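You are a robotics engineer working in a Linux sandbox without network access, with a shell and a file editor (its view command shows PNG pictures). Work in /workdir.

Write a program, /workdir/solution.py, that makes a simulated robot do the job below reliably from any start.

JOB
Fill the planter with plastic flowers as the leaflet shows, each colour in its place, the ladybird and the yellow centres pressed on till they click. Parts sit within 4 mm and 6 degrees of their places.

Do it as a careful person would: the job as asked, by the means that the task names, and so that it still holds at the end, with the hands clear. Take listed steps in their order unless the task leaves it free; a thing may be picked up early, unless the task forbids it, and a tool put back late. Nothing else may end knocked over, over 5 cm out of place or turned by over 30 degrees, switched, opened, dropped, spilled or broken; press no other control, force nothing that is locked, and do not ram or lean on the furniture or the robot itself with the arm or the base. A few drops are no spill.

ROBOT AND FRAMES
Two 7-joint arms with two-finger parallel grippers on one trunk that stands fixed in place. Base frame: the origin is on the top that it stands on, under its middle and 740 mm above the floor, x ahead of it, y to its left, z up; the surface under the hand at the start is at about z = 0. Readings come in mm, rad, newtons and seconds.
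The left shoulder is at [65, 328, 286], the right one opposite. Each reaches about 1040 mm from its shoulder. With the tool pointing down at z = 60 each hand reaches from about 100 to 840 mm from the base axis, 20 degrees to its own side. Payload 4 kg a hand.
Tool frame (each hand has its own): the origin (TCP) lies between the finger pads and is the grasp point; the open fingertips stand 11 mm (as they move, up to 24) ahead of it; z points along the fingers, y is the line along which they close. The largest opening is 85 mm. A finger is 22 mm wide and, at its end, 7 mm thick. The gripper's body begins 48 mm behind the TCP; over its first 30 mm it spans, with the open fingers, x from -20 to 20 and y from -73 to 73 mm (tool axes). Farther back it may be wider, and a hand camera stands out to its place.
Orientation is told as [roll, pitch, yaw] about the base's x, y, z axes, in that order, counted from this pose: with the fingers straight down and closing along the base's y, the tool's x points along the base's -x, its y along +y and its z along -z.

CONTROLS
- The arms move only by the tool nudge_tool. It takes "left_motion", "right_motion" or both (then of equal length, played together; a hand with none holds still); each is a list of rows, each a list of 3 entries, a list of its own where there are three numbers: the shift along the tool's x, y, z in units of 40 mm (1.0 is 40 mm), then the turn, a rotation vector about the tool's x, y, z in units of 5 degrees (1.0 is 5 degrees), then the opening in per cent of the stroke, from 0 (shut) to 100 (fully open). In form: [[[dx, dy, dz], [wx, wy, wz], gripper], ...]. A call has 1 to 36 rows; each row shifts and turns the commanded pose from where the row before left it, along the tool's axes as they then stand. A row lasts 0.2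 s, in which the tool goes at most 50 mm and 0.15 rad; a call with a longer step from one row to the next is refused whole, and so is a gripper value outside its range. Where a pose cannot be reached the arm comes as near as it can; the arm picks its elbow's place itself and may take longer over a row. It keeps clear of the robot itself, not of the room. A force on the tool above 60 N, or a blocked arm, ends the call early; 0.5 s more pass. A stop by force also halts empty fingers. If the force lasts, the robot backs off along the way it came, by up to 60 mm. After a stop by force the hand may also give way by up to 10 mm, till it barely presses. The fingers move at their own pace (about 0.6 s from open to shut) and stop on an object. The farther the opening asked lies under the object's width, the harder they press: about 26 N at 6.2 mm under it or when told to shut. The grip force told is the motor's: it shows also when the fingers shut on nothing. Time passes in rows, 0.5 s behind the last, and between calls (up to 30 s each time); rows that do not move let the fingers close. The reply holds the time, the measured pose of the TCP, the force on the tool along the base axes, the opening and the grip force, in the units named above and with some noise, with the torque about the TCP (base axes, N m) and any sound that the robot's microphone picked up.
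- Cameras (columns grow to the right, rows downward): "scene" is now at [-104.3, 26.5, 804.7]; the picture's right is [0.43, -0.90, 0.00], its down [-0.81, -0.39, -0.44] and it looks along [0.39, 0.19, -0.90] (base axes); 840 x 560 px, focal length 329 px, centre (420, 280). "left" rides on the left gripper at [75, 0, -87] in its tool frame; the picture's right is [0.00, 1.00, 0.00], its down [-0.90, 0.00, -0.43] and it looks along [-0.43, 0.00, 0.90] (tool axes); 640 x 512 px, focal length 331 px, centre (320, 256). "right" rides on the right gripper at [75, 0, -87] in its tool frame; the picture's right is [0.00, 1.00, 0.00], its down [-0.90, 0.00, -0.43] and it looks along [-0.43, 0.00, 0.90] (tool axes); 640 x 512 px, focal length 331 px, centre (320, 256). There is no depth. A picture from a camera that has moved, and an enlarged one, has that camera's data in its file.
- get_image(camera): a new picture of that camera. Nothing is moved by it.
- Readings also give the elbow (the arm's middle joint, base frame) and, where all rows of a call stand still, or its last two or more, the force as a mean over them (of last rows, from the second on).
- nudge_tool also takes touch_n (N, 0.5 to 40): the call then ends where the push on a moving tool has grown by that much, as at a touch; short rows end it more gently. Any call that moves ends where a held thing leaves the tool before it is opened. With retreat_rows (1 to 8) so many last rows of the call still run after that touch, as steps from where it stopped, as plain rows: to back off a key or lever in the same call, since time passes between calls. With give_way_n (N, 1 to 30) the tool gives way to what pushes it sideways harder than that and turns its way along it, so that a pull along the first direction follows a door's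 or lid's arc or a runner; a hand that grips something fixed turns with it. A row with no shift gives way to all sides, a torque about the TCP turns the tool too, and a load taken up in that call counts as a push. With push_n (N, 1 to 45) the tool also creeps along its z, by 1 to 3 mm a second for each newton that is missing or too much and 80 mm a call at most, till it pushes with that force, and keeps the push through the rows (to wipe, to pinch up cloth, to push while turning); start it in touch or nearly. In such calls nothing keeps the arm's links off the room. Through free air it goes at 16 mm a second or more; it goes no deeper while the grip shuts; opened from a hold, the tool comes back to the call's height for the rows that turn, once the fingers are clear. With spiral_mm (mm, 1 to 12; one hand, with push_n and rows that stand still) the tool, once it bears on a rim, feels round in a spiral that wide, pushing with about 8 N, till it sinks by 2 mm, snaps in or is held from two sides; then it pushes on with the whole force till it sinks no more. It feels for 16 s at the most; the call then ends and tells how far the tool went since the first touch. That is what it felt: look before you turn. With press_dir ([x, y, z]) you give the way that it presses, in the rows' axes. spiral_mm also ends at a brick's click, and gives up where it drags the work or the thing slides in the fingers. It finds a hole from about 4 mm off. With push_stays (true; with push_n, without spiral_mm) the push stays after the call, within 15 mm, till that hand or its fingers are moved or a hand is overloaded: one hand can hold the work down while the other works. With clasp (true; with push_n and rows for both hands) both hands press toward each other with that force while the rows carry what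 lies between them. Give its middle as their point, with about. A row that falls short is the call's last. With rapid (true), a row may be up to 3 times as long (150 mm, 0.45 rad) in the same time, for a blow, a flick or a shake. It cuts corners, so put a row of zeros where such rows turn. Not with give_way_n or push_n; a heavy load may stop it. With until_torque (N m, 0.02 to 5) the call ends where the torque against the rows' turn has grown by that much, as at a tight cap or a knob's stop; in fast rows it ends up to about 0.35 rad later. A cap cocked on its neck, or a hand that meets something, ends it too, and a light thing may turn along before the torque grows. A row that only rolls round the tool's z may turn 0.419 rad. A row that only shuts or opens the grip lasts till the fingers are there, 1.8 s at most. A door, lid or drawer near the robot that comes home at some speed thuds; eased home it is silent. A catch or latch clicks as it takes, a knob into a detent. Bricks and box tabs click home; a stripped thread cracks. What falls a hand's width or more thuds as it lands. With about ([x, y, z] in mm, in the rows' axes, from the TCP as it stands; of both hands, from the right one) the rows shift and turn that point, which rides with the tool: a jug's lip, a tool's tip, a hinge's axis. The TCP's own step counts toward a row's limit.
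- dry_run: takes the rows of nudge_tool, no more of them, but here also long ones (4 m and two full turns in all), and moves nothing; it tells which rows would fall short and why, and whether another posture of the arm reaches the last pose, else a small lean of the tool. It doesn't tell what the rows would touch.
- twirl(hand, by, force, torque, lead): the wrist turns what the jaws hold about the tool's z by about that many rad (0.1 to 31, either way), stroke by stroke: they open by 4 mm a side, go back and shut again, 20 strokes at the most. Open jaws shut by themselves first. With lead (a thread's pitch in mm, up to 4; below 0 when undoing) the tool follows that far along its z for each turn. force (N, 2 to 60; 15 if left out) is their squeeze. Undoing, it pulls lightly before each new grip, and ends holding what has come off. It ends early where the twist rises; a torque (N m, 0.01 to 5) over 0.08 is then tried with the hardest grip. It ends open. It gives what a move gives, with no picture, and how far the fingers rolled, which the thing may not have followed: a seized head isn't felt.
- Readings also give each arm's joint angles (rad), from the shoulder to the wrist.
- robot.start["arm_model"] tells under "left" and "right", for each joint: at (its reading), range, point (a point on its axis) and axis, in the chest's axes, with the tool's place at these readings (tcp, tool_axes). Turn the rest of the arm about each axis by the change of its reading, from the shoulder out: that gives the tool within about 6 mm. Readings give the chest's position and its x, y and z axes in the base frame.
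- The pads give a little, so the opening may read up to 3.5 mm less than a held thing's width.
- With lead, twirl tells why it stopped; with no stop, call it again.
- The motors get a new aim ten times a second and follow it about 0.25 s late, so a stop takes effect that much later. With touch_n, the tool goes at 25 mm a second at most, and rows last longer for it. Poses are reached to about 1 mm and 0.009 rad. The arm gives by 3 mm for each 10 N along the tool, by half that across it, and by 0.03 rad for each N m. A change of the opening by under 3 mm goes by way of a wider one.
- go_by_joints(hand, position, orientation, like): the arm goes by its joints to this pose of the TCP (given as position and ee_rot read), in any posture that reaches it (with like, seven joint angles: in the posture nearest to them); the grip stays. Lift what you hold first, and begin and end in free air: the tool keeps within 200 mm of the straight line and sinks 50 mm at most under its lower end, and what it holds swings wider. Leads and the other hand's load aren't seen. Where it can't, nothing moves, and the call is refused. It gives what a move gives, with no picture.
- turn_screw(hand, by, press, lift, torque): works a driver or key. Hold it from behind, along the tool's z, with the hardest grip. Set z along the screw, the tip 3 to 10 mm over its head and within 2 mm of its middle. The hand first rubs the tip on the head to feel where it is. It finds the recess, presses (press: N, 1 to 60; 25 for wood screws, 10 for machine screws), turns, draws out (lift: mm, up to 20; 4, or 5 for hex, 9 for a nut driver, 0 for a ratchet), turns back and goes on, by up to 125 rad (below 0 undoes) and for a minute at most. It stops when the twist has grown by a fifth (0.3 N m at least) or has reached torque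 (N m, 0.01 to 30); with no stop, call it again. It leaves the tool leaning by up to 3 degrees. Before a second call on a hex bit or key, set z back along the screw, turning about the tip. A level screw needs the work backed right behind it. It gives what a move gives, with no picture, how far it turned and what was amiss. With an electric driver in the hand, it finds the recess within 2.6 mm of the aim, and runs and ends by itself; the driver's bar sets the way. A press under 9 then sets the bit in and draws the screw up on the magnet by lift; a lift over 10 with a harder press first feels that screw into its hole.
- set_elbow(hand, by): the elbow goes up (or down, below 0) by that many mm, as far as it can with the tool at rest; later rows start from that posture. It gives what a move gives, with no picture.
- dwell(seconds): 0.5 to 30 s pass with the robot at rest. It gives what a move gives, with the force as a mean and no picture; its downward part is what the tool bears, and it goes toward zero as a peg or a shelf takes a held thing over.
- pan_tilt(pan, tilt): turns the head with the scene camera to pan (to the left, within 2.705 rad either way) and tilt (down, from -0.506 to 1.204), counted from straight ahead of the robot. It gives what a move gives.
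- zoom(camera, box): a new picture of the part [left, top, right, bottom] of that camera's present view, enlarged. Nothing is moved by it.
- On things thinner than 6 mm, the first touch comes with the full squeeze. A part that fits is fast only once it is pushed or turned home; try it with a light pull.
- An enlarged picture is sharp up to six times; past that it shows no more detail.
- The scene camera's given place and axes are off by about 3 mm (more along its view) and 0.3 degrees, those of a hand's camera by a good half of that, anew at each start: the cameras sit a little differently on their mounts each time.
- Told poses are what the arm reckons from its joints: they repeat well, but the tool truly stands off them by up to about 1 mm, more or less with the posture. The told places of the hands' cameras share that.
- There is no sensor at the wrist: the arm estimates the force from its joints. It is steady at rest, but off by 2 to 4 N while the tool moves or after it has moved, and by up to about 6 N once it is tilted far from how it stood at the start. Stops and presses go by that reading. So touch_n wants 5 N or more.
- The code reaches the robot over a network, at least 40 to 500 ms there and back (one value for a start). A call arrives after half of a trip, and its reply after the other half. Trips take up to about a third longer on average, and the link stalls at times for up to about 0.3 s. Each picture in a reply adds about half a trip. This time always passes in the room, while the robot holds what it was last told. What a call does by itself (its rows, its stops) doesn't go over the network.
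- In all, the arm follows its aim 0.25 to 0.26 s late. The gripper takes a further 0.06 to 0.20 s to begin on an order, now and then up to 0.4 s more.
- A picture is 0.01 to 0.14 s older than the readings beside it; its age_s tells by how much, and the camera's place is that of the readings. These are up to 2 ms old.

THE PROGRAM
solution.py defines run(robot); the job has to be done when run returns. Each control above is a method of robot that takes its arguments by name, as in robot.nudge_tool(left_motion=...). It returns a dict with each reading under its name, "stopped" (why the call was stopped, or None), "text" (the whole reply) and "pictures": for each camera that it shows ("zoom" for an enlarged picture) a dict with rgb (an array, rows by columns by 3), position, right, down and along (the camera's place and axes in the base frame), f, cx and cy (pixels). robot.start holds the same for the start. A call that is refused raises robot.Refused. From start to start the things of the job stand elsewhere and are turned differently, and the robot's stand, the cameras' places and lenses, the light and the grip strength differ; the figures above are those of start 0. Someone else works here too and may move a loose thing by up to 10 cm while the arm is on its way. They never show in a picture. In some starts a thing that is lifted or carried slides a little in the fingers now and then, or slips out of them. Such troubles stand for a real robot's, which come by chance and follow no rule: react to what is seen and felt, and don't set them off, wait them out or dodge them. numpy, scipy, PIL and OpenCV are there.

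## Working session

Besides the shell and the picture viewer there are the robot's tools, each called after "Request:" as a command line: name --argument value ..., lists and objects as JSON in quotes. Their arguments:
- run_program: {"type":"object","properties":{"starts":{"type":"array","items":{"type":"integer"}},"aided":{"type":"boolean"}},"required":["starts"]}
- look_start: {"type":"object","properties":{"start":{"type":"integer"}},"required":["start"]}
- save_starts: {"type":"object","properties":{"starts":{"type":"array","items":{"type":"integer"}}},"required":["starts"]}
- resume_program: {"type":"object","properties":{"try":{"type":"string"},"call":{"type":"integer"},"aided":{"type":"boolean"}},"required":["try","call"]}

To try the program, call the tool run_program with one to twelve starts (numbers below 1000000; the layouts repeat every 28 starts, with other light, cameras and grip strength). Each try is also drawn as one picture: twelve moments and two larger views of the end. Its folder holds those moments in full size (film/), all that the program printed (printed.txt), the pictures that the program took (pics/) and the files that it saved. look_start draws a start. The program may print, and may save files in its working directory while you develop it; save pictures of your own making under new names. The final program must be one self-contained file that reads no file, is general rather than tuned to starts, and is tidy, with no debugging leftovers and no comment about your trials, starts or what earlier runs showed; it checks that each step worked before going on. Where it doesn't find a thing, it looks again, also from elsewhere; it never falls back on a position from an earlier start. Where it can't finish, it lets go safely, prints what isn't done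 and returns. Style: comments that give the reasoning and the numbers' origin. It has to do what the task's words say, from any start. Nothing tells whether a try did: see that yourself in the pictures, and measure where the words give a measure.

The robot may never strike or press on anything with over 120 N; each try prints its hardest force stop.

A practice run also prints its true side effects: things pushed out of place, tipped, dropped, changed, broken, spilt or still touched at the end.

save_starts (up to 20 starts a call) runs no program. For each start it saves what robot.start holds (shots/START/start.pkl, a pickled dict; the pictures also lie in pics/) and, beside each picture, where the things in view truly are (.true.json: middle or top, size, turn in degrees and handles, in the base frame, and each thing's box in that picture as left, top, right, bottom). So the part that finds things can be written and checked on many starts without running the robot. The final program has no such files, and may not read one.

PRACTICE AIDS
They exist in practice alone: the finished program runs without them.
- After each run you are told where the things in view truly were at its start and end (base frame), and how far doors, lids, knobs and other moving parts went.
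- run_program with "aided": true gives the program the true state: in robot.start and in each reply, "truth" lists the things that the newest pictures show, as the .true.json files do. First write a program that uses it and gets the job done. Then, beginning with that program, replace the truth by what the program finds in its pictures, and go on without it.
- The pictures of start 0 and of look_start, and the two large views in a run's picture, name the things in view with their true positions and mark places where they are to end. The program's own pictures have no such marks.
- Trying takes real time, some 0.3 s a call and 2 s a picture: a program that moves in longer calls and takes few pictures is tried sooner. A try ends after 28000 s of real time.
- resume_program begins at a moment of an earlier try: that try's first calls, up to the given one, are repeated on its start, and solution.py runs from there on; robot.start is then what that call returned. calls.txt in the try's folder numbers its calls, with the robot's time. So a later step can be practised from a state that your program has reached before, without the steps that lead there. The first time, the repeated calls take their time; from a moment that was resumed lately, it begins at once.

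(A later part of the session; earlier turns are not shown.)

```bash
        """Adds the parts that this picture shows and that are not known yet."""
        table = self.table
        known = whole.cover(LEAFLET, table.leaflet)
        for pieces, pose in table.bodies():
            if pieces is not RACK:
                known |= whole.cover(pieces, pose, 7)
        hidden, whole.hidden = whole.hidden, whole.hidden | known
        for place in standing_stems(whole):
            if table.holds(place):
                close = self.look(camera, [place + UP * 30, place + UP * TALL.height], 22)
                kind, pose, trust = spot_stem(close, place)
                log_fit('scan', close, kind, pose, trust)  #DBG
                if trust > TRUST:
                    self.enter(Part(kind, "green", pose))
        for colour in HEAD_COLOURS + ("teal", "yellow"):
            kinds = {"red": [HEAD, LADYBIRD], "teal": [COLLAR], "yellow": [CENTRE]}.get(colour, [HEAD])
            mask = cv2.morphologyEx(whole.colour(colour), cv2.MORPH_OPEN, disc(1))
            for pixels in blobs(cv2.morphologyEx(mask, cv2.MORPH_CLOSE, disc(1)), 8):
                points = whole.on_level(pixels, 7.0)
                _, sides, _ = cv2.minAreaRect(points[:, :2].astype(np.float32))
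                place = points.mean(axis=0) * [1, 1, 0]
                if (min(sides) < 0.3 * kinds[-1].width or max(sides) > 2 * kinds[0].radius + 20
                        or not table.holds(place)
                        or any(norm(part.middle() - place) < 20 for part in table.parts)):
                    continue
                close = self.look(camera, place, kinds[0].radius + 20)
                for kind in kinds:
                    pose, trust = spot(close, kind, colour, upright(place), 12)
                    log_fit('scan ' + colour, close, kind, pose, trust)  #DBG
                    if trust > TRUST:
                        self.enter(Part(kind, colour, pose))
                        break
        whole.hidden = hidden
        table.carve(whole)

    def enter(self, part):
        table = self.table
        table.parts = [other for other in table.parts if apart(other.pose, part.pose) > 14] + [part]
        feet = np.array([other.pose[:3, 3] for other in table.parts if other.kind in STEMS])
        if part.kind in STEMS and len(feet) == 5:
            along = np.linalg.svd(feet - feet.mean(axis=0))[2][0]
            table.rack = upright(feet.mean(axis=0) * [1, 1, 0], bearing(along))

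    def wanted(self, seat):
        parts = [part for part in self.table.parts
                 if part.kind is seat.kind and part.colour == seat.colour]
        return min(parts, key=lambda part: apart(part.pose, self.table.planter)
                   + 1000 * len(part.failed), default=None)

    def find(self, seat):
        """A part for the seat. If none is known, the scene camera looks again, and then the
        hands look down from all over the table, first where most has been hidden."""
        table = self.table
        if not self.wanted(seat):
            for arm in self.arms:
                self.park(arm)
            self.scan(self.scene, self.look(self.scene))
        lookouts = [(arm, arm.from_polar(azimuth, radius, 340.0, 0.0, 0.0))
                    for arm in self.arms for azimuth in np.arange(-1.5, 1.6, 0.5)
                    for radius in (300.0, 560.0)]
        lookouts = [(arm, tool) for arm, tool in lookouts
                    if table.holds(tool[:3, 3], -60) and apart(tool, table.planter) < 750
                    and tool[1, 3] * arm.shoulder[1] > 0 and norm(tool[:2, 3]) > 220]
        while lookouts and not self.wanted(seat):
            unseen = table.ground[::4, ::4][table.ceiling[::4, ::4] > 0]
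            unseen = np.array([place for place in unseen if table.holds(place, 15)]).reshape(-1, 3)
            leaflet = carry(inverse(table.leaflet), unseen)
            unseen = unseen[(leaflet[:, 0] < -40) | (np.abs(leaflet[:, 1] - 134) > 215)]
            likely = np.exp(-np.sum((unseen - table.planter[:3, 3]) ** 2, axis=1) / 400 ** 2)
            best = np.argmax([likely[np.hypot(*(unseen - tool[:3, 3])[:, :2].T) < 170].sum()
                              for _, tool in lookouts])
            arm, tool = lookouts.pop(best)
            log('lookout', arm.name, tool[:3, 3])  #DBG
            try:
                self.travel(arm, tool, descend=False)
            except Setback:
                continue
            arm.set_opening(STROKE)
            self.scan(arm, self.look(arm))
        if not self.wanted(seat):
            raise Setback("it is nowhere to be seen")
        return self.wanted(seat)

    def calibrate(self, arm):
        """Finds how the hand camera sits on its mount. The planter's holes are viewed from
        two heights and from opposite sides; only the true mount makes all views agree."""
        table = self.table
        ground = table.heights(margins=[20])[20]
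        options = []
        for hole, yaw in itertools.product(HOLES, np.arange(0, math.pi, 0.26)):
            x, y, _ = carry(table.planter, hole)
            tools = [pose_of([x, y, z], tool_axes(yaw_of(table.planter) + yaw + side))
                     for z, side in [(210, 0), (110, 0), (110, math.pi), (210, math.pi)]]
            if all(arm.reaches(tool) and intrusion(ground, carry(tool, hand_points(STROKE))) < -15
                   for tool in tools):
                options.append((abs(hole[0]) / 100 + abs(math.cos(yaw)), tools))
        if not options:
            return  # too far away to work on the planter; it can still fetch things
        sightings = []
        for tool in min(options, key=lambda option: option[0])[1]:
            self.travel(arm, tool)
            self.track_planter(arm)
            holes = [hole for hole in HOLES if apart(table.planter @ upright(hole), tool) < 135]
            view = self.look(arm, carry(table.planter, holes), 20)
            for hole in holes:
                place = spot_dark(view, HOLE, carry(table.planter, hole), 9)
                if place is not None:
                    sightings.append((view, hole, view.project(place), view.scale(place)))

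        def misfit(guess):
            planter = table.planter @ upright([*guess[6:8], 0], guess[8])
            gaps = [guess[:6] * [0.05, 0.05, 0.05, 30, 30, 30]]  # mounts are within 2 mm, 0.2 deg
            for view, hole, pixel, scale in sightings:
                view.remount(guess[:6])
                gaps.append((view.project(carry(planter, hole)) - pixel) / scale)
            return np.concatenate(gaps)

        result = least_squares(misfit, np.zeros(9), loss="soft_l1", f_scale=0.3)
        log('calibrated', arm.name, result.x.round(4), len(sightings), result.fun.std())  #DBG
        if len({id(sighting[0]) for sighting in sightings}) < 4 or result.fun.std() > 0.35:
            raise Setback("the views of the planter do not agree")
        arm.mount, arm.calibrated = result.x[:6], True
        table.planter = table.planter @ upright([*result.x[6:8], 0], result.x[8])

    def track_planter(self, camera):
        """Follows the planter by its outline: it is light, and someone may have moved it."""
        table = self.table
        view = self.look(camera)
        if getattr(camera, "part", None):
            view.hide(camera.part.kind.pieces, view.tool @ camera.grip)
        blue = planter_blue(view)
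        pose, _ = locate(view, blue, PLANTER, table.planter, 115, np.arange(-12, 13) * 0.05, 6.0)
        pose, share = fit([view], PLANTER, pose, [5, 5, 0, 0, 0, 0.05], reach=9.0, spacing=3.0)
        log_fit('planter', view, PLANTER, pose, share)  #DBG
        if share < 0.4:
            raise Setback("the planter is not where it was")
        table.planter = pose

    # ------------------------------------------------------------ choosing a grip

    def strain(self, arm, tool, points, maps, rise):
        """Cost of working at this pose, or None if the arm cannot go straight up from it."""
        if not all(arm.reaches(shifted(tool, UP * z)) for z in (-3, rise)):
            return None
        twist = arm.polar(tool)[3]
        return CROWDING[clearance(maps, carry(tool, points))] + 0.3 * (twist / WRIST_TURN) ** 4

    def seat_grips(self, seat):
        """For each arm, spin and lean that can fill the seat: the cost and the part's turn."""
        kind = seat.kind
        maps = self.table.heights([other for other in self.table.seats if other.hole == seat.hole])
        points = hand_points(kind.width + GAP)
        grips = {}
        for arm, lean in itertools.product([arm for arm in self.arms if arm.calibrated], LEANS):
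            for spin in kind.spins if kind.folds else [0.0]:
                grip, options = inverse(grip_for(kind, spin, lean)), []
                for yaw in kind.alike():
                    tool = self.table.planter @ seat.place @ upright([0, 0, 0], yaw) @ grip
                    cost = self.strain(arm, tool, points, maps, seat.depth + kind.sight + 20)
                    if cost is not None:  # the fingers are best across the row of flowers
                        options.append((cost + 0.5 * abs(math.sin(spin + yaw)), yaw))
                if options and min(options)[0] < CROWDING[0]:
                    cost, yaw = min(options)
                    for same in [spin] if kind.folds else kind.spins:
                        grips[arm, same, lean] = cost, yaw + spin - same
        return grips

    def pick_grips(self, part):
        """For each arm, spin and lean that can pick the part up: the cost."""
        maps, points = self.table.heights([part]), hand_points(part.kind.width + GAP)
        grips = {}
        for arm, spin, lean in itertools.product(self.arms, part.kind.spins, LEANS):
            tool = part.pose @ inverse(grip_for(part.kind, spin, lean))
            cost = self.strain(arm, tool, points, maps, 70)
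            if cost is not None:
                tried = sum(other is arm and norm(axes - tool[:3, :3]) < 0.6
                            for other, axes in part.failed)
                grips[arm, spin, lean] = cost + 25 * abs(lean) + 0.8 * arm.parked + 6 * tried
        return grips

    def choose(self, part, at_seat):
        """The best arm, spin and lean. A grip that suits the part's place but not its seat
        means setting the part down in between, which is counted as a cost."""
        grips = self.pick_grips(part)
        if not grips:
            raise Setback("it is out of reach")
        costs = {key: cost + min(at_seat.get(key, [np.inf])[0] + 50 * abs(key[2]), 9.0)
                 for key, cost in grips.items()}
        best = min(costs, key=costs.get)
        log('choose', best[0].name, np.degrees(best[1:]), grips[best], at_seat.get(best))  #DBG
        return best, grips[best]

    # ------------------------------------------------------------ picking up

    def sight(self, arm, part, span):
        """Measures the part again from where the hand is; forgets it if it has gone."""
        kind = part.kind
        view = self.look(arm, carry(part.pose, kind.corners), span + 6)
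        if kind in STEMS:
            view.hidden |= view.cover(kind.pieces[:1], part.pose, 3) & ~view.cover(
                [lathe([(6, 45), (6, STEM_STEP)])], part.pose, 3) & 0
        pose, trust = spot(view, kind, part.colour, part.pose, span)
        log_fit('sight', view, kind, pose, trust)  #DBG
        if trust < TRUST:
            self.table.parts.remove(part)
            self.scan(arm, self.look(arm))
            raise Setback("it is no longer where it was seen")
        part.pose = pose
        return view

    def take(self, part, at_seat):
        """Picks the part up. Returns the arm, spin and lean that hold it."""
        kind = part.kind
        (arm, spin, lean), _ = self.choose(part, at_seat)
        above = arm.polar(shifted(part.pose @ inverse(grip_for(kind, spin, lean)), UP * 130))
        above[1] = np.clip(above[1], *arm.radii(above[2], lean))
        above = arm.from_polar(*above)
        ground = self.table.heights(margins=[20])[20]
        lift = max(intrusion(ground, carry(above, hand_points(arm.width))) + 20, 0)
        self.travel(arm, shifted(above, UP * lift))
        whole = self.look(arm)
        self.sight(arm, part, 14)
        self.scan(arm, whole)
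        views = [self.sight(arm, part, 4)]
        seen_by, seen_at = arm, part.pose
        (arm, spin, lean), cost = self.choose(part, at_seat)
        grip = grip_for(kind, spin, lean)
        part.failed.append((arm, (part.pose @ inverse(grip))[:3, :3]))
        if cost >= CROWDING[0]:
            raise Setback("there is no room for the fingers")
        arm.set_opening(kind.width + GAP)
        hover = UP * (kind.height - kind.tips + 18)
        self.travel(arm, shifted(part.pose @ inverse(grip), hover))
        views.append(self.sight(arm, part, 8))
        if arm is seen_by and arm.calibrated and apart(part.pose, seen_at) < 2:
            part.pose, _ = fit(views, kind.pieces, seen_at, [2, 2, 0.3, 0, 0, 0.1 * (kind.folds > 1)],
                               "green" if kind in STEMS else None, reach=2.0)
            log_fit('both', views[1], kind, part.pose, _)  #DBG
        elif kind.folds:  # keep the petal or leaf for which the grip was chosen
            slip = wrap(yaw_of(part.pose) - yaw_of(seen_at), 2 * math.pi / kind.folds)
            part.pose = upright(part.pose[:3, 3], yaw_of(seen_at) + slip)
        tool = part.pose @ inverse(grip)
        if apart(arm.pose, tool) > 1.5:
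            arm.move(shifted(tool, hover))
        if not arm.slide(tool, 5.0, touch_n=TOUCH) and arm.pose[2, 3] > tool[2, 3] + 2:
            raise Setback("the fingers met something")
        if apart(arm.pose, tool) > 0.6:
            arm.move(tool)
        arm.set_opening(0)
        if abs(arm.width + 1.5 - kind.width) > 3.5:
            raise Setback("the fingers did not get hold of it")
        self.table.parts.remove(part)
        part.failed.pop()
        arm.part, arm.grip = part, inverse(arm.pose) @ part.pose
        arm.grip[1, 3] = grip[1, 3]  # the closing fingers centre it
        log('grip', arm.grip[:3, 3], arm.width)  #DBG
        self.check_hold(arm)
        arm.move(shifted(arm.pose, UP * (55 if kind in STEMS else 30)), 12.0)
        self.check_hold(arm)
        return arm, spin, lean

    def check_hold(self, arm):
        """Measures how the part sits in the fingers now."""
        kind = arm.part.kind
        if arm.width < kind.width - 6:
            raise Setback("it slipped out of the fingers")
        view = self.look(arm, carry(arm.pose @ arm.grip, kind.corners), 10)
        pose, share = fit([view], kind.pieces, view.tool @ arm.grip,
                          [2, 2, 2, 0.1, 0.1, 0.1 * (kind.folds > 1)],
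                          "green" if kind in STEMS else None)
        log_fit('hold', view, kind, pose, share)  #DBG
        g = inverse(view.tool) @ pose  #DBG
        log('   in hand', (g[:3, 3] - arm.grip[:3, 3]).round(2), np.degrees(turn_vector(g[:3, :3] @ arm.grip[:3, :3].T)).round(1))  #DBG

    # ------------------------------------------------------------ fitting

    def sight_seat(self, arm, seat):
        """Where the hole, the peg or the stem's tip is, seen past the part in the hand."""
        table = self.table
        goal = table.planter @ seat.place
        entry = goal[:3, 3] + UP * seat.depth
        view = self.look(arm, entry, 20)
        view.hide(seat.kind.pieces, view.tool @ arm.grip)
        if seat.kind in STEMS:
            place = spot_dark(view, HOLE, carry(table.planter, HOLES[seat.hole]), 9)
            log_fit('hole', view, HOLE, upright(entry if place is None else place), place is not None)  #DBG
        elif seat.kind is LADYBIRD:
            place = spot_dark(view, PEG, carry(table.planter, PEG_AT), 9)
            log_fit('peg', view, PEG, upright(entry if place is None else place), place is not None)  #DBG
        else:
            # A stem leans by up to a degree in its hole, so only its top tells where to aim.
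            stem = seat.stem
            above = stem.height - (6 if seat.kind is CENTRE else 26)
            pose, _ = locate(view, view.colour("green"), stem.pieces,
                             upright(entry - UP * stem.height), 9, grain=0.8, above=above)
            pose, share = fit([view], stem.pieces, pose, [2, 2, 0, 0, 0, 0], "green", 1.5,
                              max(above, stem.height - 12), 0.4)
            log_fit('tip', view, stem, pose, share)  #DBG
            place = pose[:3, 3] if share > TRUST else None
        if place is None:
            raise Setback("its seat cannot be made out")
        return np.array([*place[:2], goal[2, 3]])

    def put(self, arm, seat, yaw):
        kind, table = seat.kind, self.table

        def tool_at(place):
            axes = (table.planter @ seat.place)[:3, :3] @ turn(UP * yaw)
            return pose_of(place, axes) @ inverse(arm.grip)

        def viewpoint():
            tool = tool_at((table.planter @ seat.place)[:3, 3] + UP * seat.depth)
            return shifted(tool, -kind.sight * tool[:3, 2])

        self.travel(arm, viewpoint(), descend=False)
        self.track_planter(arm)
        self.travel(arm, viewpoint())
        self.check_hold(arm)
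        home = tool_at(self.sight_seat(arm, seat))
        arm.settle(shifted(home, UP * (seat.depth + 3)), arm.grip[:3, 3])
        log('home', home[:3, 3], 'depth', seat.depth)  #DBG
        stop = max(seat.depth - arm.grip[2, 3] - PALM, -1.0) if kind is COLLAR else -1.0
        arm.slide(shifted(arm.pose, UP * (home[2, 3] + stop - arm.pose[2, 3])), 2.5, touch_n=TOUCH)
        log('short of home', arm.pose[2, 3] - home[2, 3], stop)  #DBG
        if kind in SNAPS:
            for force in (10, 15, 20, 30):
                if not arm.clicked:
                    arm.rest(4, push_n=force)
                    log('pushed', force, arm.pose[2, 3] - home[2, 3])  #DBG
        self.check_hold(arm)
        arm.set_opening(kind.width + GAP)
        arm.part = None
        seat.filled = True
        arm.move(shifted(arm.pose, UP * (max(seat.depth, kind.height - kind.tips) + 25)), 15.0)
        goal = table.planter @ seat.place
        view = self.look(arm, carry(goal, kind.corners), 10)
        pose, share = fit([view], kind.pieces, goal, [2, 2, 2, 0, 0, 0.1 * (kind.folds > 1)])
        log_fit('placed', view, kind, pose, share)  #DBG
        log('   off', pp(inverse(goal) @ pose))  #DBG

    def build(self):
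        self.clear_view()
        self.survey()
        log_table(self)  #DBG
        for arm in self.arms:
            self.calibrate(arm)
        for seat in self.table.seats:
            log('=====', seat)  #DBG
            at_seat = self.seat_grips(seat)
            key = self.take(self.find(seat), at_seat)
            self.put(key[0], seat, at_seat[key][1])
        for arm in self.arms:
            self.park(arm)
        log_end(self)  #DBG


def run(robot):
    Job(robot).build()
E
cat > src/z_debug.py <<'E'


import os, sys, traceback, pickle, time
np.set_printoptions(suppress=True, precision=2, linewidth=200)
LOG = open('log.txt', 'w'); COUNT = [0]; T0 = time.time()
os.makedirs('dbg', exist_ok=True)
def log(*a): print(*a, file=LOG, flush=True)
def pp(T): return '%s yaw %.1f tilt %.1f' % (T[:3, 3].round(2), np.degrees(yaw_of(T)), np.degrees(tilt_of(T)))
def log_reply(arm, r):
    n = arm.name; st = [f.name for f in traceback.extract_stack()[-7:-2]]
    extra = [l for l in r['text'].split('\n') if l.split(':')[0] not in r or 'sound' in l or 'heard' in l]
    log('  .', n[0], r['time'], '>'.join(s for s in st if s not in ('play', 'run', 'build', '<module>', '_run_code', 'slide')), r[n + '_position'], r[n + '_ee_rot'], 'F', r[n + '_ft_force'], 'w', r[n + '_grip_width'], r[n + '_finger_force'], 'q3', r[n + '_joint angles'][2], (r['stopped'] or '')[:110], extra or '')
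def log_fit(tag, view, kind, pose, share):
    COUNT[0] += 1; pieces = getattr(kind, 'pieces', kind)
    log('#%d' % COUNT[0], tag, getattr(kind, 'name', ''), pp(pose), 'share %.2f' % share)
    im = view.rgb.astype(np.uint8).copy(); im[(view.hidden > 0) & (np.indices(view.hidden.shape).sum(0) % 8 == 0)] = (0, 160, 255)
    p, n = outline(view, pieces, pose, 1.0)
    for u in view.project(carry(pose, p)): cv2.circle(im, (int(u[0] * 8), int(u[1] * 8)), 10, (255, 0, 255), -1, cv2.LINE_AA, 3)
    cv2.putText(im, '%s %.2f' % (tag, share), (5, 40), 0, .8, (255, 255, 0), 2)
    cv2.imwrite('dbg_%03d.jpg' % COUNT[0], im[..., ::-1])
def log_table(job):
    t = job.table
    log('planter', pp(t.planter), 'leaflet', pp(t.leaflet), [s.colour for s in sorted(t.seats[9::2], key=lambda s: s.hole)])
    for p in t.parts: log('  ', p.colour, p.kind.name, pp(p.pose))
    h = t.heights(margins=[2])[2]
    cv2.imwrite('map_%03d.png' % COUNT[0], cv2.applyColorMap(np.clip(np.sqrt(h) * 14, 0, 255).astype(np.uint8), cv2.COLORMAP_JET)[::-1, ::-1])
def log_end(job):
    v = job.look(job.scene, carry(job.table.planter, block((-150, 150), (-30, 30), (0, 160))), 10)
    cv2.imwrite('end.jpg', v.rgb.astype(np.uint8)[..., ::-1]); log_table(job); log('real time', time.time() - T0)
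_run = run
def run(robot):
    try: _run(robot)
    except Exception as e:
        log(traceback.format_exc()); print('CRASH', repr(e))
E
cat > build.sh <<'E'
#!/bin/bash
# ./build.sh -> solution.py with logging; ./build.sh final -> clean
cd /workdir
if [ "$1" = final ]; then cat src/[a-y]_*.py | grep -v '#DBG' > solution.py; else cat src/[a-z]_*.py $1 > solution.py; fi
python3 -m py_compile solution.py
E
chmod +x build.sh; ./build.sh
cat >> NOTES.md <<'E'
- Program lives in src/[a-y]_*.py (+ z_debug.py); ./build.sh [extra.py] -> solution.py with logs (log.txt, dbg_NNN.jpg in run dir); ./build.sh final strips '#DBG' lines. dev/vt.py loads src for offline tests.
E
```

```text
[ 74.36984495   0.45484828 -87.95044905] [0.2572691  0.57247558 0.31149758] [-0.42820697 -0.00171574  0.90365521]
[-7.52517857e+01 -3.75000000e-02  8.72607143e+01] [0.54674069 0.49948634 0.21520636]
```

Request:
run_program --starts '[4]' --aided true

```text
start 4: the program ran to its end; ended at 51 s after 38 calls; force stops 0; side effects: none; picture: runs/009_start4/film.png
truly, at the start (base frame, mm): marbled planter middle [213.0, -39.0, 24.0], turned -143.0 degrees; tall stem middle [485.0, -336.0, 78.0], turned -90.0 degrees; flower head middle [380.0, 395.0, 6.0], turned 87.0 degrees; leaf collar middle [274.0, 314.0, 7.0], turned -95.0 degrees; short stem middle [485.0, -428.0, 58.0], turned -90.0 degrees; flower head middle [447.0, -67.0, 6.0], turned 74.0 degrees; tall stem middle [485.0, -382.0, 78.0], turned -90.0 degrees; flower head middle [496.0, 361.0, 6.0], turned -95.0 degrees; leaf collar middle [134.0, 248.0, 7.0], turned 55.0 degrees; short stem middle [485.0, -290.0, 58.0], turned -90.0 degrees; flower head middle [219.0, 209.0, 6.0], turned 114.0 degrees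; tall stem middle [485.0, -474.0, 78.0], turned -90.0 degrees; flower head middle [436.0, 195.0, 6.0], turned 53.0 degrees; leaf collar middle [501.0, 278.0, 7.0], turned 64.0 degrees; flower centre middle [148.0, -255.0, 7.0], turned 176.0 degrees; flower centre middle [44.0, -248.0, 7.0], turned -70.0 degrees
truly, at the end (base frame, mm): marbled planter middle [213.0, -39.0, 24.0], turned -143.0 degrees; tall stem middle [485.0, -336.0, 78.0], turned -90.0 degrees; flower head middle [380.0, 395.0, 6.0], turned 87.0 degrees; leaf collar middle [274.0, 314.0, 7.0], turned -95.0 degrees; short stem middle [485.0, -428.0, 58.0], turned -90.0 degrees; flower head middle [447.0, -67.0, 6.0], turned 74.0 degrees; tall stem middle [485.0, -382.0, 78.0], turned -90.0 degrees; flower head middle [496.0, 361.0, 6.0], turned -95.0 degrees; leaf collar middle [134.0, 248.0, 7.0], turned 55.0 degrees; short stem middle [485.0, -290.0, 58.0], turned -90.0 degrees; flower head middle [219.0, 209.0, 6.0], turned 114.0 degrees; tall stem middle [485.0, -474.0, 78.0], turned -90.0 degrees; flower head middle [436.0, 195.0, 6.0], turned 53.0 degrees; leaf collar middle [501.0, 278.0, 7.0], turned 64.0 degrees; flower centre middle [148.0, -255.0, 7.0], turned 176.0 degrees; flower centre middle [44.0, -248.0, 7.0], turned -70.0 degrees
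CRASH Setback('the planter is not where it was')
```

```bash
cd /workdir && cat build.sh && wc -l src/*.py && find runs/009_start4 -type f | head -80
```

```text
#!/bin/bash
# ./build.sh -> solution.py with logging; ./build.sh final -> clean
cd /workdir
if [ "$1" = final ]; then cat src/[a-y]_*.py | grep -v '#DBG' > solution.py; else cat src/[a-z]_*.py $1 > solution.py; fi
python3 -m py_compile solution.py
  100 src/a_kit.py
  117 src/b_parts.py
  227 src/c_vision.py
  168 src/d_find.py
  200 src/e_arm.py
   95 src/f_table.py
  477 src/g_job.py
   34 src/z_debug.py
 1418 total
runs/009_start4/dbg_001.jpg
runs/009_start4/log.txt
runs/009_start4/dbg_007.jpg
runs/009_start4/film/11_51s.png
runs/009_start4/film/10_51s.png
runs/009_start4/film/05_26s.png
runs/009_start4/film/02_19s.png
runs/009_start4/film/03_19s.png
runs/009_start4/film/06_31s.png
runs/009_start4/film/04_21s.png
runs/009_start4/film/00_0s.png
runs/009_start4/film/07_38s.png
runs/009_start4/film/09_45s.png
runs/009_start4/film/01_11s.png
runs/009_start4/film/08_45s.png
runs/009_start4/dbg_008.jpg
runs/009_start4/dbg_021.jpg
runs/009_start4/dbg_019.jpg
runs/009_start4/calls.txt
runs/009_start4/dbg_004.jpg
runs/009_start4/solution.py
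runs/009_start4/dbg_017.jpg
runs/009_start4/dbg_014.jpg
runs/009_start4/dbg_006.jpg
runs/009_start4/dbg_002.jpg
runs/009_start4/dbg_016.jpg
runs/009_start4/dbg_018.jpg
runs/009_start4/dbg_013.jpg
runs/009_start4/dbg_015.jpg
runs/009_start4/dbg_020.jpg
runs/009_start4/dbg_009.jpg
runs/009_start4/dbg_012.jpg
runs/009_start4/dbg_003.jpg
runs/009_start4/dbg_011.jpg
runs/009_start4/printed.txt
runs/009_start4/dbg_024.jpg
runs/009_start4/dbg_005.jpg
runs/009_start4/dbg_022.jpg
runs/009_start4/dbg_023.jpg
runs/009_start4/dbg_010.jpg
runs/009_start4/map_022.png
runs/009_start4/pics/011_zoom.png
runs/009_start4/pics/021_zoom.png
runs/009_start4/pics/031_zoom.json
runs/009_start4/pics/024_zoom.json
runs/009_start4/pics/012_zoom.json
runs/009_start4/pics/013_zoom.json
runs/009_start4/pics/033_zoom.png
runs/009_start4/pics/022_zoom.json
runs/009_start4/pics/000_scene.png
runs/009_start4/pics/017_zoom.json
runs/009_start4/pics/041_zoom.json
runs/009_start4/pics/023_zoom.png
runs/009_start4/pics/000_left.json
runs/009_start4/pics/045_left.json
runs/009_start4/pics/000_left.png
runs/009_start4/pics/015_zoom.json
runs/009_start4/pics/022_zoom.png
runs/009_start4/pics/000_scene.json
runs/009_start4/pics/012_zoom.png
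runs/009_start4/pics/011_zoom.json
runs/009_start4/pics/010_zoom.json
runs/009_start4/pics/014_zoom.json
runs/009_start4/pics/009_zoom.png
runs/009_start4/pics/030_zoom.json
runs/009_start4/pics/027_zoom.json
runs/009_start4/pics/045_left.png
runs/009_start4/pics/025_zoom.json
runs/009_start4/pics/000_right.png
runs/009_start4/pics/033_zoom.json
runs/009_start4/pics/014_zoom.png
runs/009_start4/pics/026_zoom.json
runs/009_start4/pics/040_left.png
runs/009_start4/pics/027_zoom.png
runs/009_start4/pics/020_zoom.png
runs/009_start4/pics/016_zoom.json
runs/009_start4/pics/032_zoom.json
runs/009_start4/pics/016_zoom.png
runs/009_start4/pics/040_left.json
runs/009_start4/pics/032_zoom.png
```

```bash
cd /workdir && cat src/a_kit.py src/b_parts.py src/c_vision.py
```

```text
"""Builds the flower planter kit as its leaflet shows.

The scene camera finds the parts and reads the leaflet. The fits are only 0.3 mm
loose, with lead-ins of about 1.4 mm, so every part and every seat is measured again
from close by, by fitting its outline in a calibrated hand camera. Lengths are in mm,
angles in rad, and a pose is a 4 x 4 matrix in the base frame.
"""
import itertools
import math

import cv2
import numpy as np
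from scipy.optimize import least_squares, linear_sum_assignment
from scipy.spatial.transform import Rotation

# ---------------------------------------------------------------- geometry

UP = np.array([0.0, 0.0, 1.0])
FINGERS_DOWN = np.diag([-1.0, 1.0, -1.0])  # the tool's axes at roll = pitch = yaw = 0


class Setback(Exception):
    """A step did not work out; the caller looks again and retries."""


def wrap(angle, period=2 * math.pi):
    return (angle + period / 2) % period - period / 2


def norm(vector):
    return float(np.linalg.norm(vector))


def turn(vector):
    return cv2.Rodrigues(np.asarray(vector, float))[0]


def turn_vector(matrix):
    return Rotation.from_matrix(matrix).as_rotvec()


def heading(angle):
    return np.array([math.cos(angle), math.sin(angle), 0.0])


def bearing(vector):
    return math.atan2(vector[1], vector[0])


def pose_of(position, axes=np.eye(3)):
    pose = np.eye(4)
    pose[:3, :3], pose[:3, 3] = axes, position
    return pose


def upright(position, yaw=0.0):
    return pose_of(position, turn(UP * yaw))


def shifted(pose, shift):
    return pose_of(pose[:3, 3] + shift, pose[:3, :3])


def inverse(pose):
    return pose_of(-pose[:3, :3].T @ pose[:3, 3], pose[:3, :3].T)


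def carry(pose, points):
    return np.asarray(points, float) @ pose[:3, :3].T + pose[:3, 3]


def yaw_of(pose):
    return bearing(pose[:3, 0])


def tilt_of(pose):
    return math.acos(np.clip(pose[2, 2], -1, 1))


def apart(a, b):
    """Level distance between two poses."""
    return norm(a[:2, 3] - b[:2, 3])


def tool_axes(yaw, lean=0.0):
    """Fingers down, turned by yaw, then leant about the line on which they close."""
    return turn(UP * yaw) @ FINGERS_DOWN @ turn([0, lean, 0])


def lathe(profile, x=0.0, y=0.0, sides=36):
    """Corners of a convex round body, from (radius, height) pairs."""
    angles = np.arange(sides) * 2 * math.pi / sides
    return np.array([[x + r * math.cos(a), y + r * math.sin(a), z]
                     for r, z in profile for a in angles])


def block(xs, ys, zs):
    return np.array(list(itertools.product(xs, ys, zs)), float)


# ---------------------------------------------------------------- the kit
# Sizes are measured in close-up pictures. Each body's origin is the middle of its underside.

class Kind:
    """A sort of part.

    pieces: convex bodies that make up its shape; width: between the fingers;
    folds: how often it looks alike in a full turn (0: round); spins: the tool's yaws that
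    can grip it; tips: the fingertips' height on it; sight: how far above its seat it must
    be held for the hand camera to see past it."""

    def __init__(self, name, pieces, width, folds=0, spins=range(0, 360, 15), tips=2.0, sight=45):
        self.name, self.pieces, self.width, self.folds = name, pieces, width, folds
        self.spins, self.tips, self.sight = np.radians(spins), tips, sight
        self.corners = np.vstack(pieces)
        self.height = self.corners[:, 2].max()
        self.radius = np.hypot(*self.corners[:, :2].T).max()

    def alike(self):
        """The turns about its axis that leave it as it was."""
        return np.linspace(0, 2 * math.pi, self.folds or 24, endpoint=False)

    def middle(self, pose):
        return carry(pose, UP * self.height / 2)


def stem_pieces(length):
    return [lathe([(5, 0), (6, 1), (6, STEM_STEP)]),
            lathe([(4.5, STEM_STEP), (4.5, length - STEM_TIP)]),
            lathe([(3, length - STEM_TIP), (3, length - 1.3), (1.7, length)])]


STEM_STEP, STEM_TIP = 57.5, 20.0  # length of the thick foot and of the thin tip
DOME = [(1, 0), (1, 8.5), (0.95, 10), (0.85, 11), (0.63, 12), (0.15, 13)]
LEAF = np.array([[x, side * half, 1.8 + 0.27 * x + face]
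                 for x, half in [(7, 3.8), (10, 7.2), (13, 9.4), (17, 10.1), (21, 8.9), (25, 5.7),
                                 (30.6, 0.2)] for side in (-1, 1) for face in (0, 3.2)])
PETAL = np.vstack([lathe([(8.7, 0), (9.2, 3), (8.9, 9), (7.3, 11.3), (5.5, 12.4)], x=15.9),
                   [[0, 0, 0], [0, 0, 8]]])

# A stem is held by its middle section with its tip well short of the palm. A collar is
# held across its hub, a head between one petal and the two opposite it, and the ladybird
# anywhere but on its bump of a head.
TALL = Kind("tall stem", stem_pieces(144.5), 9, tips=87)
SHORT = Kind("short stem", stem_pieces(104.5), 9, tips=61)
COLLAR = Kind("leaf collar", [lathe([(10, 0), (10, 14)]), LEAF, LEAF * [-1, 1, 1]], 20,
              folds=2, spins=(0, 180), sight=70)
HEAD = Kind("head", [PETAL @ turn(UP * k * 0.4 * math.pi) for k in range(5)], 47,
            folds=5, spins=range(18, 360, 36), sight=60)
CENTRE = Kind("centre", [lathe([(9 * r, z) for r, z in DOME])], 18, tips=2.5)
LADYBIRD = Kind("ladybird", [lathe([(10 * r, z) for r, z in DOME])], 20, folds=1, tips=2.5,
                spins=[side + off for side in (0, 180) for off in range(-45, 46, 15)])
STEMS, SNAPS = (TALL, SHORT), (CENTRE, LADYBIRD)
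HEAD_COLOURS = ("red", "white", "purple", "orange", "pink")
# The ladybird's black head and spots: distance from its axis, degrees from its x, radius.
MARKINGS = [(7.6, 0, 2.6)] + [(r, side * a, 1.2) for r, a in [(3.7, 65), (7.2, 108), (6.15, 150)]
                              for side in (-1, 1)]

PLANTER_TOP, HOLE_RIM, HOLE_FLOOR = 40.0, 38.4, 8.0  # the dark rim lies under the lead-in
PLANTER = [np.vstack([lathe([(14, 0), (14, PLANTER_TOP)], x, y, 24)
                      for x in (-141, 141) for y in (-23, 23)])]
HOLES = np.array([[x, 10.0, HOLE_RIM] for x in range(-120, 121, 60)])
HOLE = [lathe([(6.3, 0)])]
PEG_AT = np.array([-90.0, -21.0, PLANTER_TOP])
PEG = [lathe([(3, 0), (3, 5.8), (1.8, 7)])]
SNAP_DEPTH = 7.0  # how far the peg or a stem's tip goes into its cap
RACK_TOP, RACK_FLOOR, RACK_PITCH = 38.0, 6.5, 46.0
RACK = [block((-113, 113), (-25, 25), (0, RACK_TOP))]
# The leaflet is an A3 board leaning back by 30 degrees. In its view from above, the five
# yellow centres make a level row; its origin is on the table under the middle one.
DOT_HEIGHT, DOT_PITCH, LEAFLET_LEAN = 59.5, 23.6, math.radians(30)
LEAFLET = [block((x - 34, x - 19), (-77, 345), (0, 1.74 * (x + 15))) for x in range(0, 150, 15)]


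class Part:
    def __init__(self, kind, colour, pose):
        self.kind, self.colour, self.pose = kind, colour, pose
        self.failed = []  # (arm, tool axes) of grips that did not work

    def middle(self):
        return self.kind.middle(self.pose)


class Seat:
    """Where a part belongs, in the planter's frame. `depth` is how far the part slides
    after first meeting what takes it, and `stem` is the kind of stem in its hole."""

    def __init__(self, kind, colour, hole=None):
        self.kind, self.colour, self.hole, self.filled = kind, colour, hole, False
        if kind is LADYBIRD:
            self.stem, self.depth, self.place = None, SNAP_DEPTH, upright(PEG_AT, -math.pi / 2)
            return
        self.stem = SHORT if hole % 2 else TALL
        if kind in STEMS:
            entry, self.depth = PLANTER_TOP, PLANTER_TOP - HOLE_FLOOR
        else:
            entry = HOLE_FLOOR + self.stem.height
            self.depth = {COLLAR: TALL.height - STEM_STEP, HEAD: STEM_TIP, CENTRE: SNAP_DEPTH}[kind]
        self.place = upright([*HOLES[hole, :2], entry - self.depth])

    def __str__(self):
        where = "" if self.hole is None else f" of flower {self.hole + 1}"
        return f"{self.colour} {self.kind.name}{where}"


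def seats_in_order(colours):
    """The leaflet's steps 2 to 4. Within a step, low parts go first, so that the hand
    never has to work between taller neighbours."""
    low_first = (1, 3, 0, 2, 4)
    seats = [Seat(LADYBIRD, "red")]
    seats += [Seat(SHORT if hole % 2 else TALL, "green", hole) for hole in low_first]
    seats += [Seat(COLLAR, "teal", hole) for hole in (0, 2, 4)]
    for hole in low_first:
        seats += [Seat(HEAD, colours[hole], hole), Seat(CENTRE, "yellow", hole)]
    return seats


# ---------------------------------------------------------------- pictures

# Pictures are scaled so that the table top gets this colour. Hue (degrees) and strength
# are then taken in the plane (log red/green, log blue/green) about the colour of white
# plastic. Each entry gives the hue sector that a colour fills and its least strength.
TABLE_RGB = np.array([170.0, 153.0, 120.0])
NEUTRAL = (0.05, -0.12)
HUES = {"red": (-22, 17, 0.55), "pink": (17, 48, 0.25), "purple": (48, 100, 0.24),
        "blue": (105, 160, 0.2), "teal": (160, 205, 0.3), "green": (210, 258, 0.4),
        "yellow": (260, 292, 0.42), "orange": (292, 338, 0.62)}


class View:
    """One picture with its camera. `mount` corrects the camera's told place and axes."""

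    def __init__(self, picture, mount=np.zeros(6)):
        self.rgb = np.asarray(picture["rgb"], np.float32)
        self.f = picture["f"]
        self.centre = np.array([picture["cx"], picture["cy"]]) - 0.5
        self.size = np.array(self.rgb.shape[1::-1])
        axes = np.array([picture["right"], picture["down"], picture["along"]]).T
        self.told = pose_of(picture["position"], Rotation.from_matrix(axes).as_matrix())
        self.remount(mount)
        self.gain = np.ones(3, np.float32)
        self.hidden = np.zeros(self.rgb.shape[:2], np.uint8)
        self._tints = None

    def remount(self, mount):
        camera = self.told @ pose_of(mount[:3], turn(mount[3:]))
        self.eye, self.axes = camera[:3, 3], camera[:3, :3]

    def project(self, points):
        local = (np.asarray(points, float) - self.eye) @ self.axes
        return self.centre + self.f * local[..., :2] / np.maximum(local[..., 2:], 1.0)

    def on_level(self, pixels, z):
        """Where the rays through these pixels meet the height z."""
        flat = (np.asarray(pixels, float) - self.centre) / self.f
        rays = flat @ self.axes[:, :2].T + self.axes[:, 2]
        return self.eye + rays * (z - self.eye[2]) / np.minimum(rays[..., 2:], -1e-3)

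    def scale(self, point):
        """Pixels to the millimetre at this point."""
        return self.f / max((point - self.eye) @ self.axes[:, 2], 1.0)

    def shows(self, pixels):
        inside = ((pixels >= 1) & (pixels <= self.size - 2)).all(axis=-1)
        return inside & (pick(self.hidden, pixels) == 0)

    def cover(self, pieces, pose=np.eye(4), grow=0.0):
        """Mask of what these convex pieces cover, widened by `grow` mm."""
        mask = np.zeros(self.rgb.shape[:2], np.uint8)
        for piece in pieces:
            points = carry(pose, piece)
            if ((points - self.eye) @ self.axes[:, 2]).min() > 10:
                hull = cv2.convexHull(self.project(points).round().astype(np.int32))
                cv2.fillConvexPoly(mask, hull, 1)
                if grow:
                    width = int(2 * grow * self.scale(points.mean(axis=0)))
                    cv2.polylines(mask, [hull], True, 1, min(max(width, 1), 250))
        return mask

    def hide(self, pieces, pose):
        self.hidden |= self.cover(pieces, pose, 0.6)

    def balance(self, table_points):
        """Evens out exposure and colour cast, given points where the table is bare."""
        pixels = self.project(table_points)
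        found = pick(self.rgb, pixels[self.shows(pixels)]) + 4
        warmth = np.log(found[:, 0] / found[:, 2])
        found = found[(warmth > -0.02) & (warmth < 0.75) & (found[:, 1] > 55)]
        if len(found) > 30:
            self.gain = (TABLE_RGB / np.median(found, axis=0)).astype(np.float32)
            self._tints = None

    def tints(self):
        """Per pixel: log red/green, log blue/green, log brightness against the table."""
        if self._tints is None:
            logs = np.log((cv2.GaussianBlur(self.rgb, (0, 0), 0.7) + 4) * self.gain)
            self._tints = np.dstack([logs[..., 0] - logs[..., 1], logs[..., 2] - logs[..., 1],
                                     logs.max(axis=2) - math.log(TABLE_RGB[0])])
        return self._tints

    def colour(self, name):
        tints = self.tints()
        a, b, light = tints[..., 0] - NEUTRAL[0], tints[..., 1] - NEUTRAL[1], tints[..., 2]
        strength = np.hypot(a, b)
        if name == "white":
            mask = (b - a > -0.08) & (strength < 0.3) & (light > -0.4)
        else:
            low, high, least = HUES[name]
            hue = np.degrees(np.arctan2(b, a))
            mask = ((hue - low) % 360 < high - low) & (strength > least) & (light > -1.7)
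        return (mask & (self.hidden == 0)).astype(np.uint8)


def pick(image, pixels):
    """The nearest pixels' values; beyond the border, the border's."""
    columns = np.clip(np.rint(pixels[..., 0]), 0, image.shape[1] - 1).astype(int)
    rows = np.clip(np.rint(pixels[..., 1]), 0, image.shape[0] - 1).astype(int)
    return image[rows, columns]


def sample(image, pixels):
    """Interpolated values for a two-dimensional array of pixels."""
    pixels = np.asarray(pixels, np.float32)
    return cv2.remap(np.asarray(image, np.float32), pixels[..., 0], pixels[..., 1],
                     cv2.INTER_LINEAR, borderMode=cv2.BORDER_REPLICATE)


def disc(radius):
    side = 2 * max(int(round(radius)), 1) + 1
    return cv2.getStructuringElement(cv2.MORPH_ELLIPSE, (side, side))


def blobs(mask, least):
    """The pixels of each connected patch with at least so many of them, largest first."""
    count, labels, stats, _ = cv2.connectedComponentsWithStats(mask, connectivity=4)
    for label in sorted(range(1, count), key=lambda k: -stats[k, 4]):
        x, y, w, h, area = stats[label]
        if area >= least:
            yield np.argwhere(labels[y:y + h, x:x + w] == label)[:, ::-1] + [x, y]


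# ---------------------------------------------------------------- outline fitting

def outline(view, pieces, pose, spacing):
    """Points of a body (its own frame) on its outline, and their normals in the picture."""
    hulls = []
    for piece in pieces:
        pixels = view.project(carry(pose, piece))
        order = cv2.convexHull(pixels.astype(np.float32), returnPoints=False)[:, 0]
        order = np.append(order, order[0])
        edges = np.diff(pixels[order], axis=0)
        lengths = np.maximum(np.hypot(*edges.T), 1e-6)
        normals = edges[:, ::-1] * [1, -1] / lengths[:, None]
        hulls.append((piece[order], lengths, normals, (pixels[order[:-1]] * normals).sum(axis=1)))
    step = spacing * view.scale(pose[:3, 3])
    all_points, all_normals = [], []
    for index, (corners, lengths, normals, _) in enumerate(hulls):
        marks = np.append(0, np.cumsum(lengths))
        along = np.arange(step / 2, marks[-1], step)
        points = np.column_stack([np.interp(along, marks, column) for column in corners.T])
        normals = normals[np.searchsorted(marks, along) - 1]
        beyond = view.project(carry(pose, points)) + normals * step / 2
        keep = view.shows(beyond) & view.shows(beyond - normals * step)
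        for other, (_, _, sides, offsets) in enumerate(hulls):
            if other != index:
                keep &= (beyond @ sides.T - offsets).max(axis=1) > 0
        all_points.append(points[keep])
        all_normals.append(normals[keep])
    return np.vstack(all_points), np.vstack(all_normals)


def likeness(view, pieces, pose):
    """How much each pixel looks like the body rather than like what surrounds it (0 to 1).
    The colours are learnt from the picture itself, so light and background do not matter."""
    inside = (view.cover(pieces, pose) > 0) & (view.hidden == 0)
    around = (view.cover(pieces, pose, 7) > 0) & ~inside
    cells = np.clip((view.tints() + [1.6, 1.6, 2.4]) / [0.05, 0.05, 0.2], 0, [63, 63, 15])
    cells = cells.astype(np.int32) @ np.array([64 * 16, 16, 1], np.int32)
    shares = []
    for region in (inside, around):
        counts = np.bincount(cells[region], minlength=64 * 64 * 16).reshape(64, 64, 16)
        counts = cv2.GaussianBlur(counts.astype(np.float32), (0, 0), 0.7)
        shares.append(counts.ravel() / max(region.sum(), 1))
    return (shares[0] / (shares[0] + shares[1] + 1e-6))[cells].astype(np.float32)


def find_edges(view, inside, pixels, normals, reach, scale):
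    """Along each normal, how far off (px) the body ends, and how clearly (0 to 1)."""
    band = max(int(1.2 * scale), 2)
    steps = np.arange(-int(reach * scale) - band - 1, int(reach * scale) + band + 2)
    lines = pixels[:, None] + normals[:, None] * steps[:, None]
    sums = np.cumsum(sample(inside, lines), axis=1)
    drop = (2 * sums[:, band:-band] - sums[:, :-2 * band] - sums[:, 2 * band:]) / band
    places = steps[band:-band] + 0.5
    best = np.argmax(drop - 0.15 * np.abs(places) / places[-1], axis=1)
    # The colour classes say which edge it is; the colour's steepest change says where.
    change = np.square(np.diff(sample(view.rgb, lines), axis=1)).sum(axis=2)
    near = np.abs(places - places[best, None]) <= max(0.3 * scale, 1.5)
    weights = np.square(change[:, band:band + len(places)]) * near + 1e-6 * near
    return (weights * places).sum(axis=1) / weights.sum(axis=1), drop[np.arange(len(best)), best]


def fit(views, pieces, pose, doubt, colour=None, reach=4.0, above=-np.inf, spacing=1.0):
    """Moves a body until its outline lies on the edges in all the views.

    `doubt` is how far the first guess may be off: three shifts and three turns along the
    base axes. Only the body above the height `above` is used. Returns the pose and the
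    share of the outline that found its edge."""
    doubt = np.maximum(np.asarray(doubt, float), 1e-6)
    moved, share = np.zeros(6), 0.0
    for span in (reach, reach, max(reach / 2, 1.5), 1.5, 1.2):
        slopes, gaps, clarity, slack = [], [], [], []
        for view in views:
            points, normals = outline(view, pieces, pose, spacing)
            keep = points[:, 2] > above
            if keep.sum() < 6:
                continue
            points, normals = carry(pose, points[keep]), normals[keep]
            pixels, scale = view.project(points), view.scale(points.mean(axis=0))
            inside = view.colour(colour) if colour else likeness(view, pieces, pose)
            gap, clear = find_edges(view, inside, pixels, normals, span, scale)
            slope = np.column_stack([((view.project(points + 0.1 * axis) - pixels) * normals)
                                     .sum(axis=1) for axis in np.eye(3)]) * 10 / scale
            slopes.append(np.hstack([slope, np.cross(points - pose[:3, 3], slope)]))
            gaps.append(gap / scale)
            clarity.append(clear)
            slack.append(np.full(len(gap), 0.6 + 1.0 / scale))
        if not slopes:
            return pose, 0.0
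        slopes, gaps = np.vstack(slopes) * doubt, np.concatenate(gaps)
        clear = np.concatenate(clarity) > 0.3
        step = np.zeros(6)
        for width in (span, span / 2, span / 4, span / 4):
            # Neighbouring edge points err together, so each counts as good to 0.5 mm only.
            weights = clear / (1 + ((gaps - slopes @ step) / width) ** 2) ** 2 / 0.5 ** 2
            step = np.linalg.solve(slopes.T * weights @ slopes + np.eye(6),
                                   slopes.T * weights @ gaps - moved)
        moved += step
        share = float(np.mean(clear & (np.abs(gaps - slopes @ step) < np.concatenate(slack))))
        step = step * doubt
        pose = pose_of(pose[:3, 3] + step[:3], turn(step[3:]) @ pose[:3, :3])
    return pose, share
```

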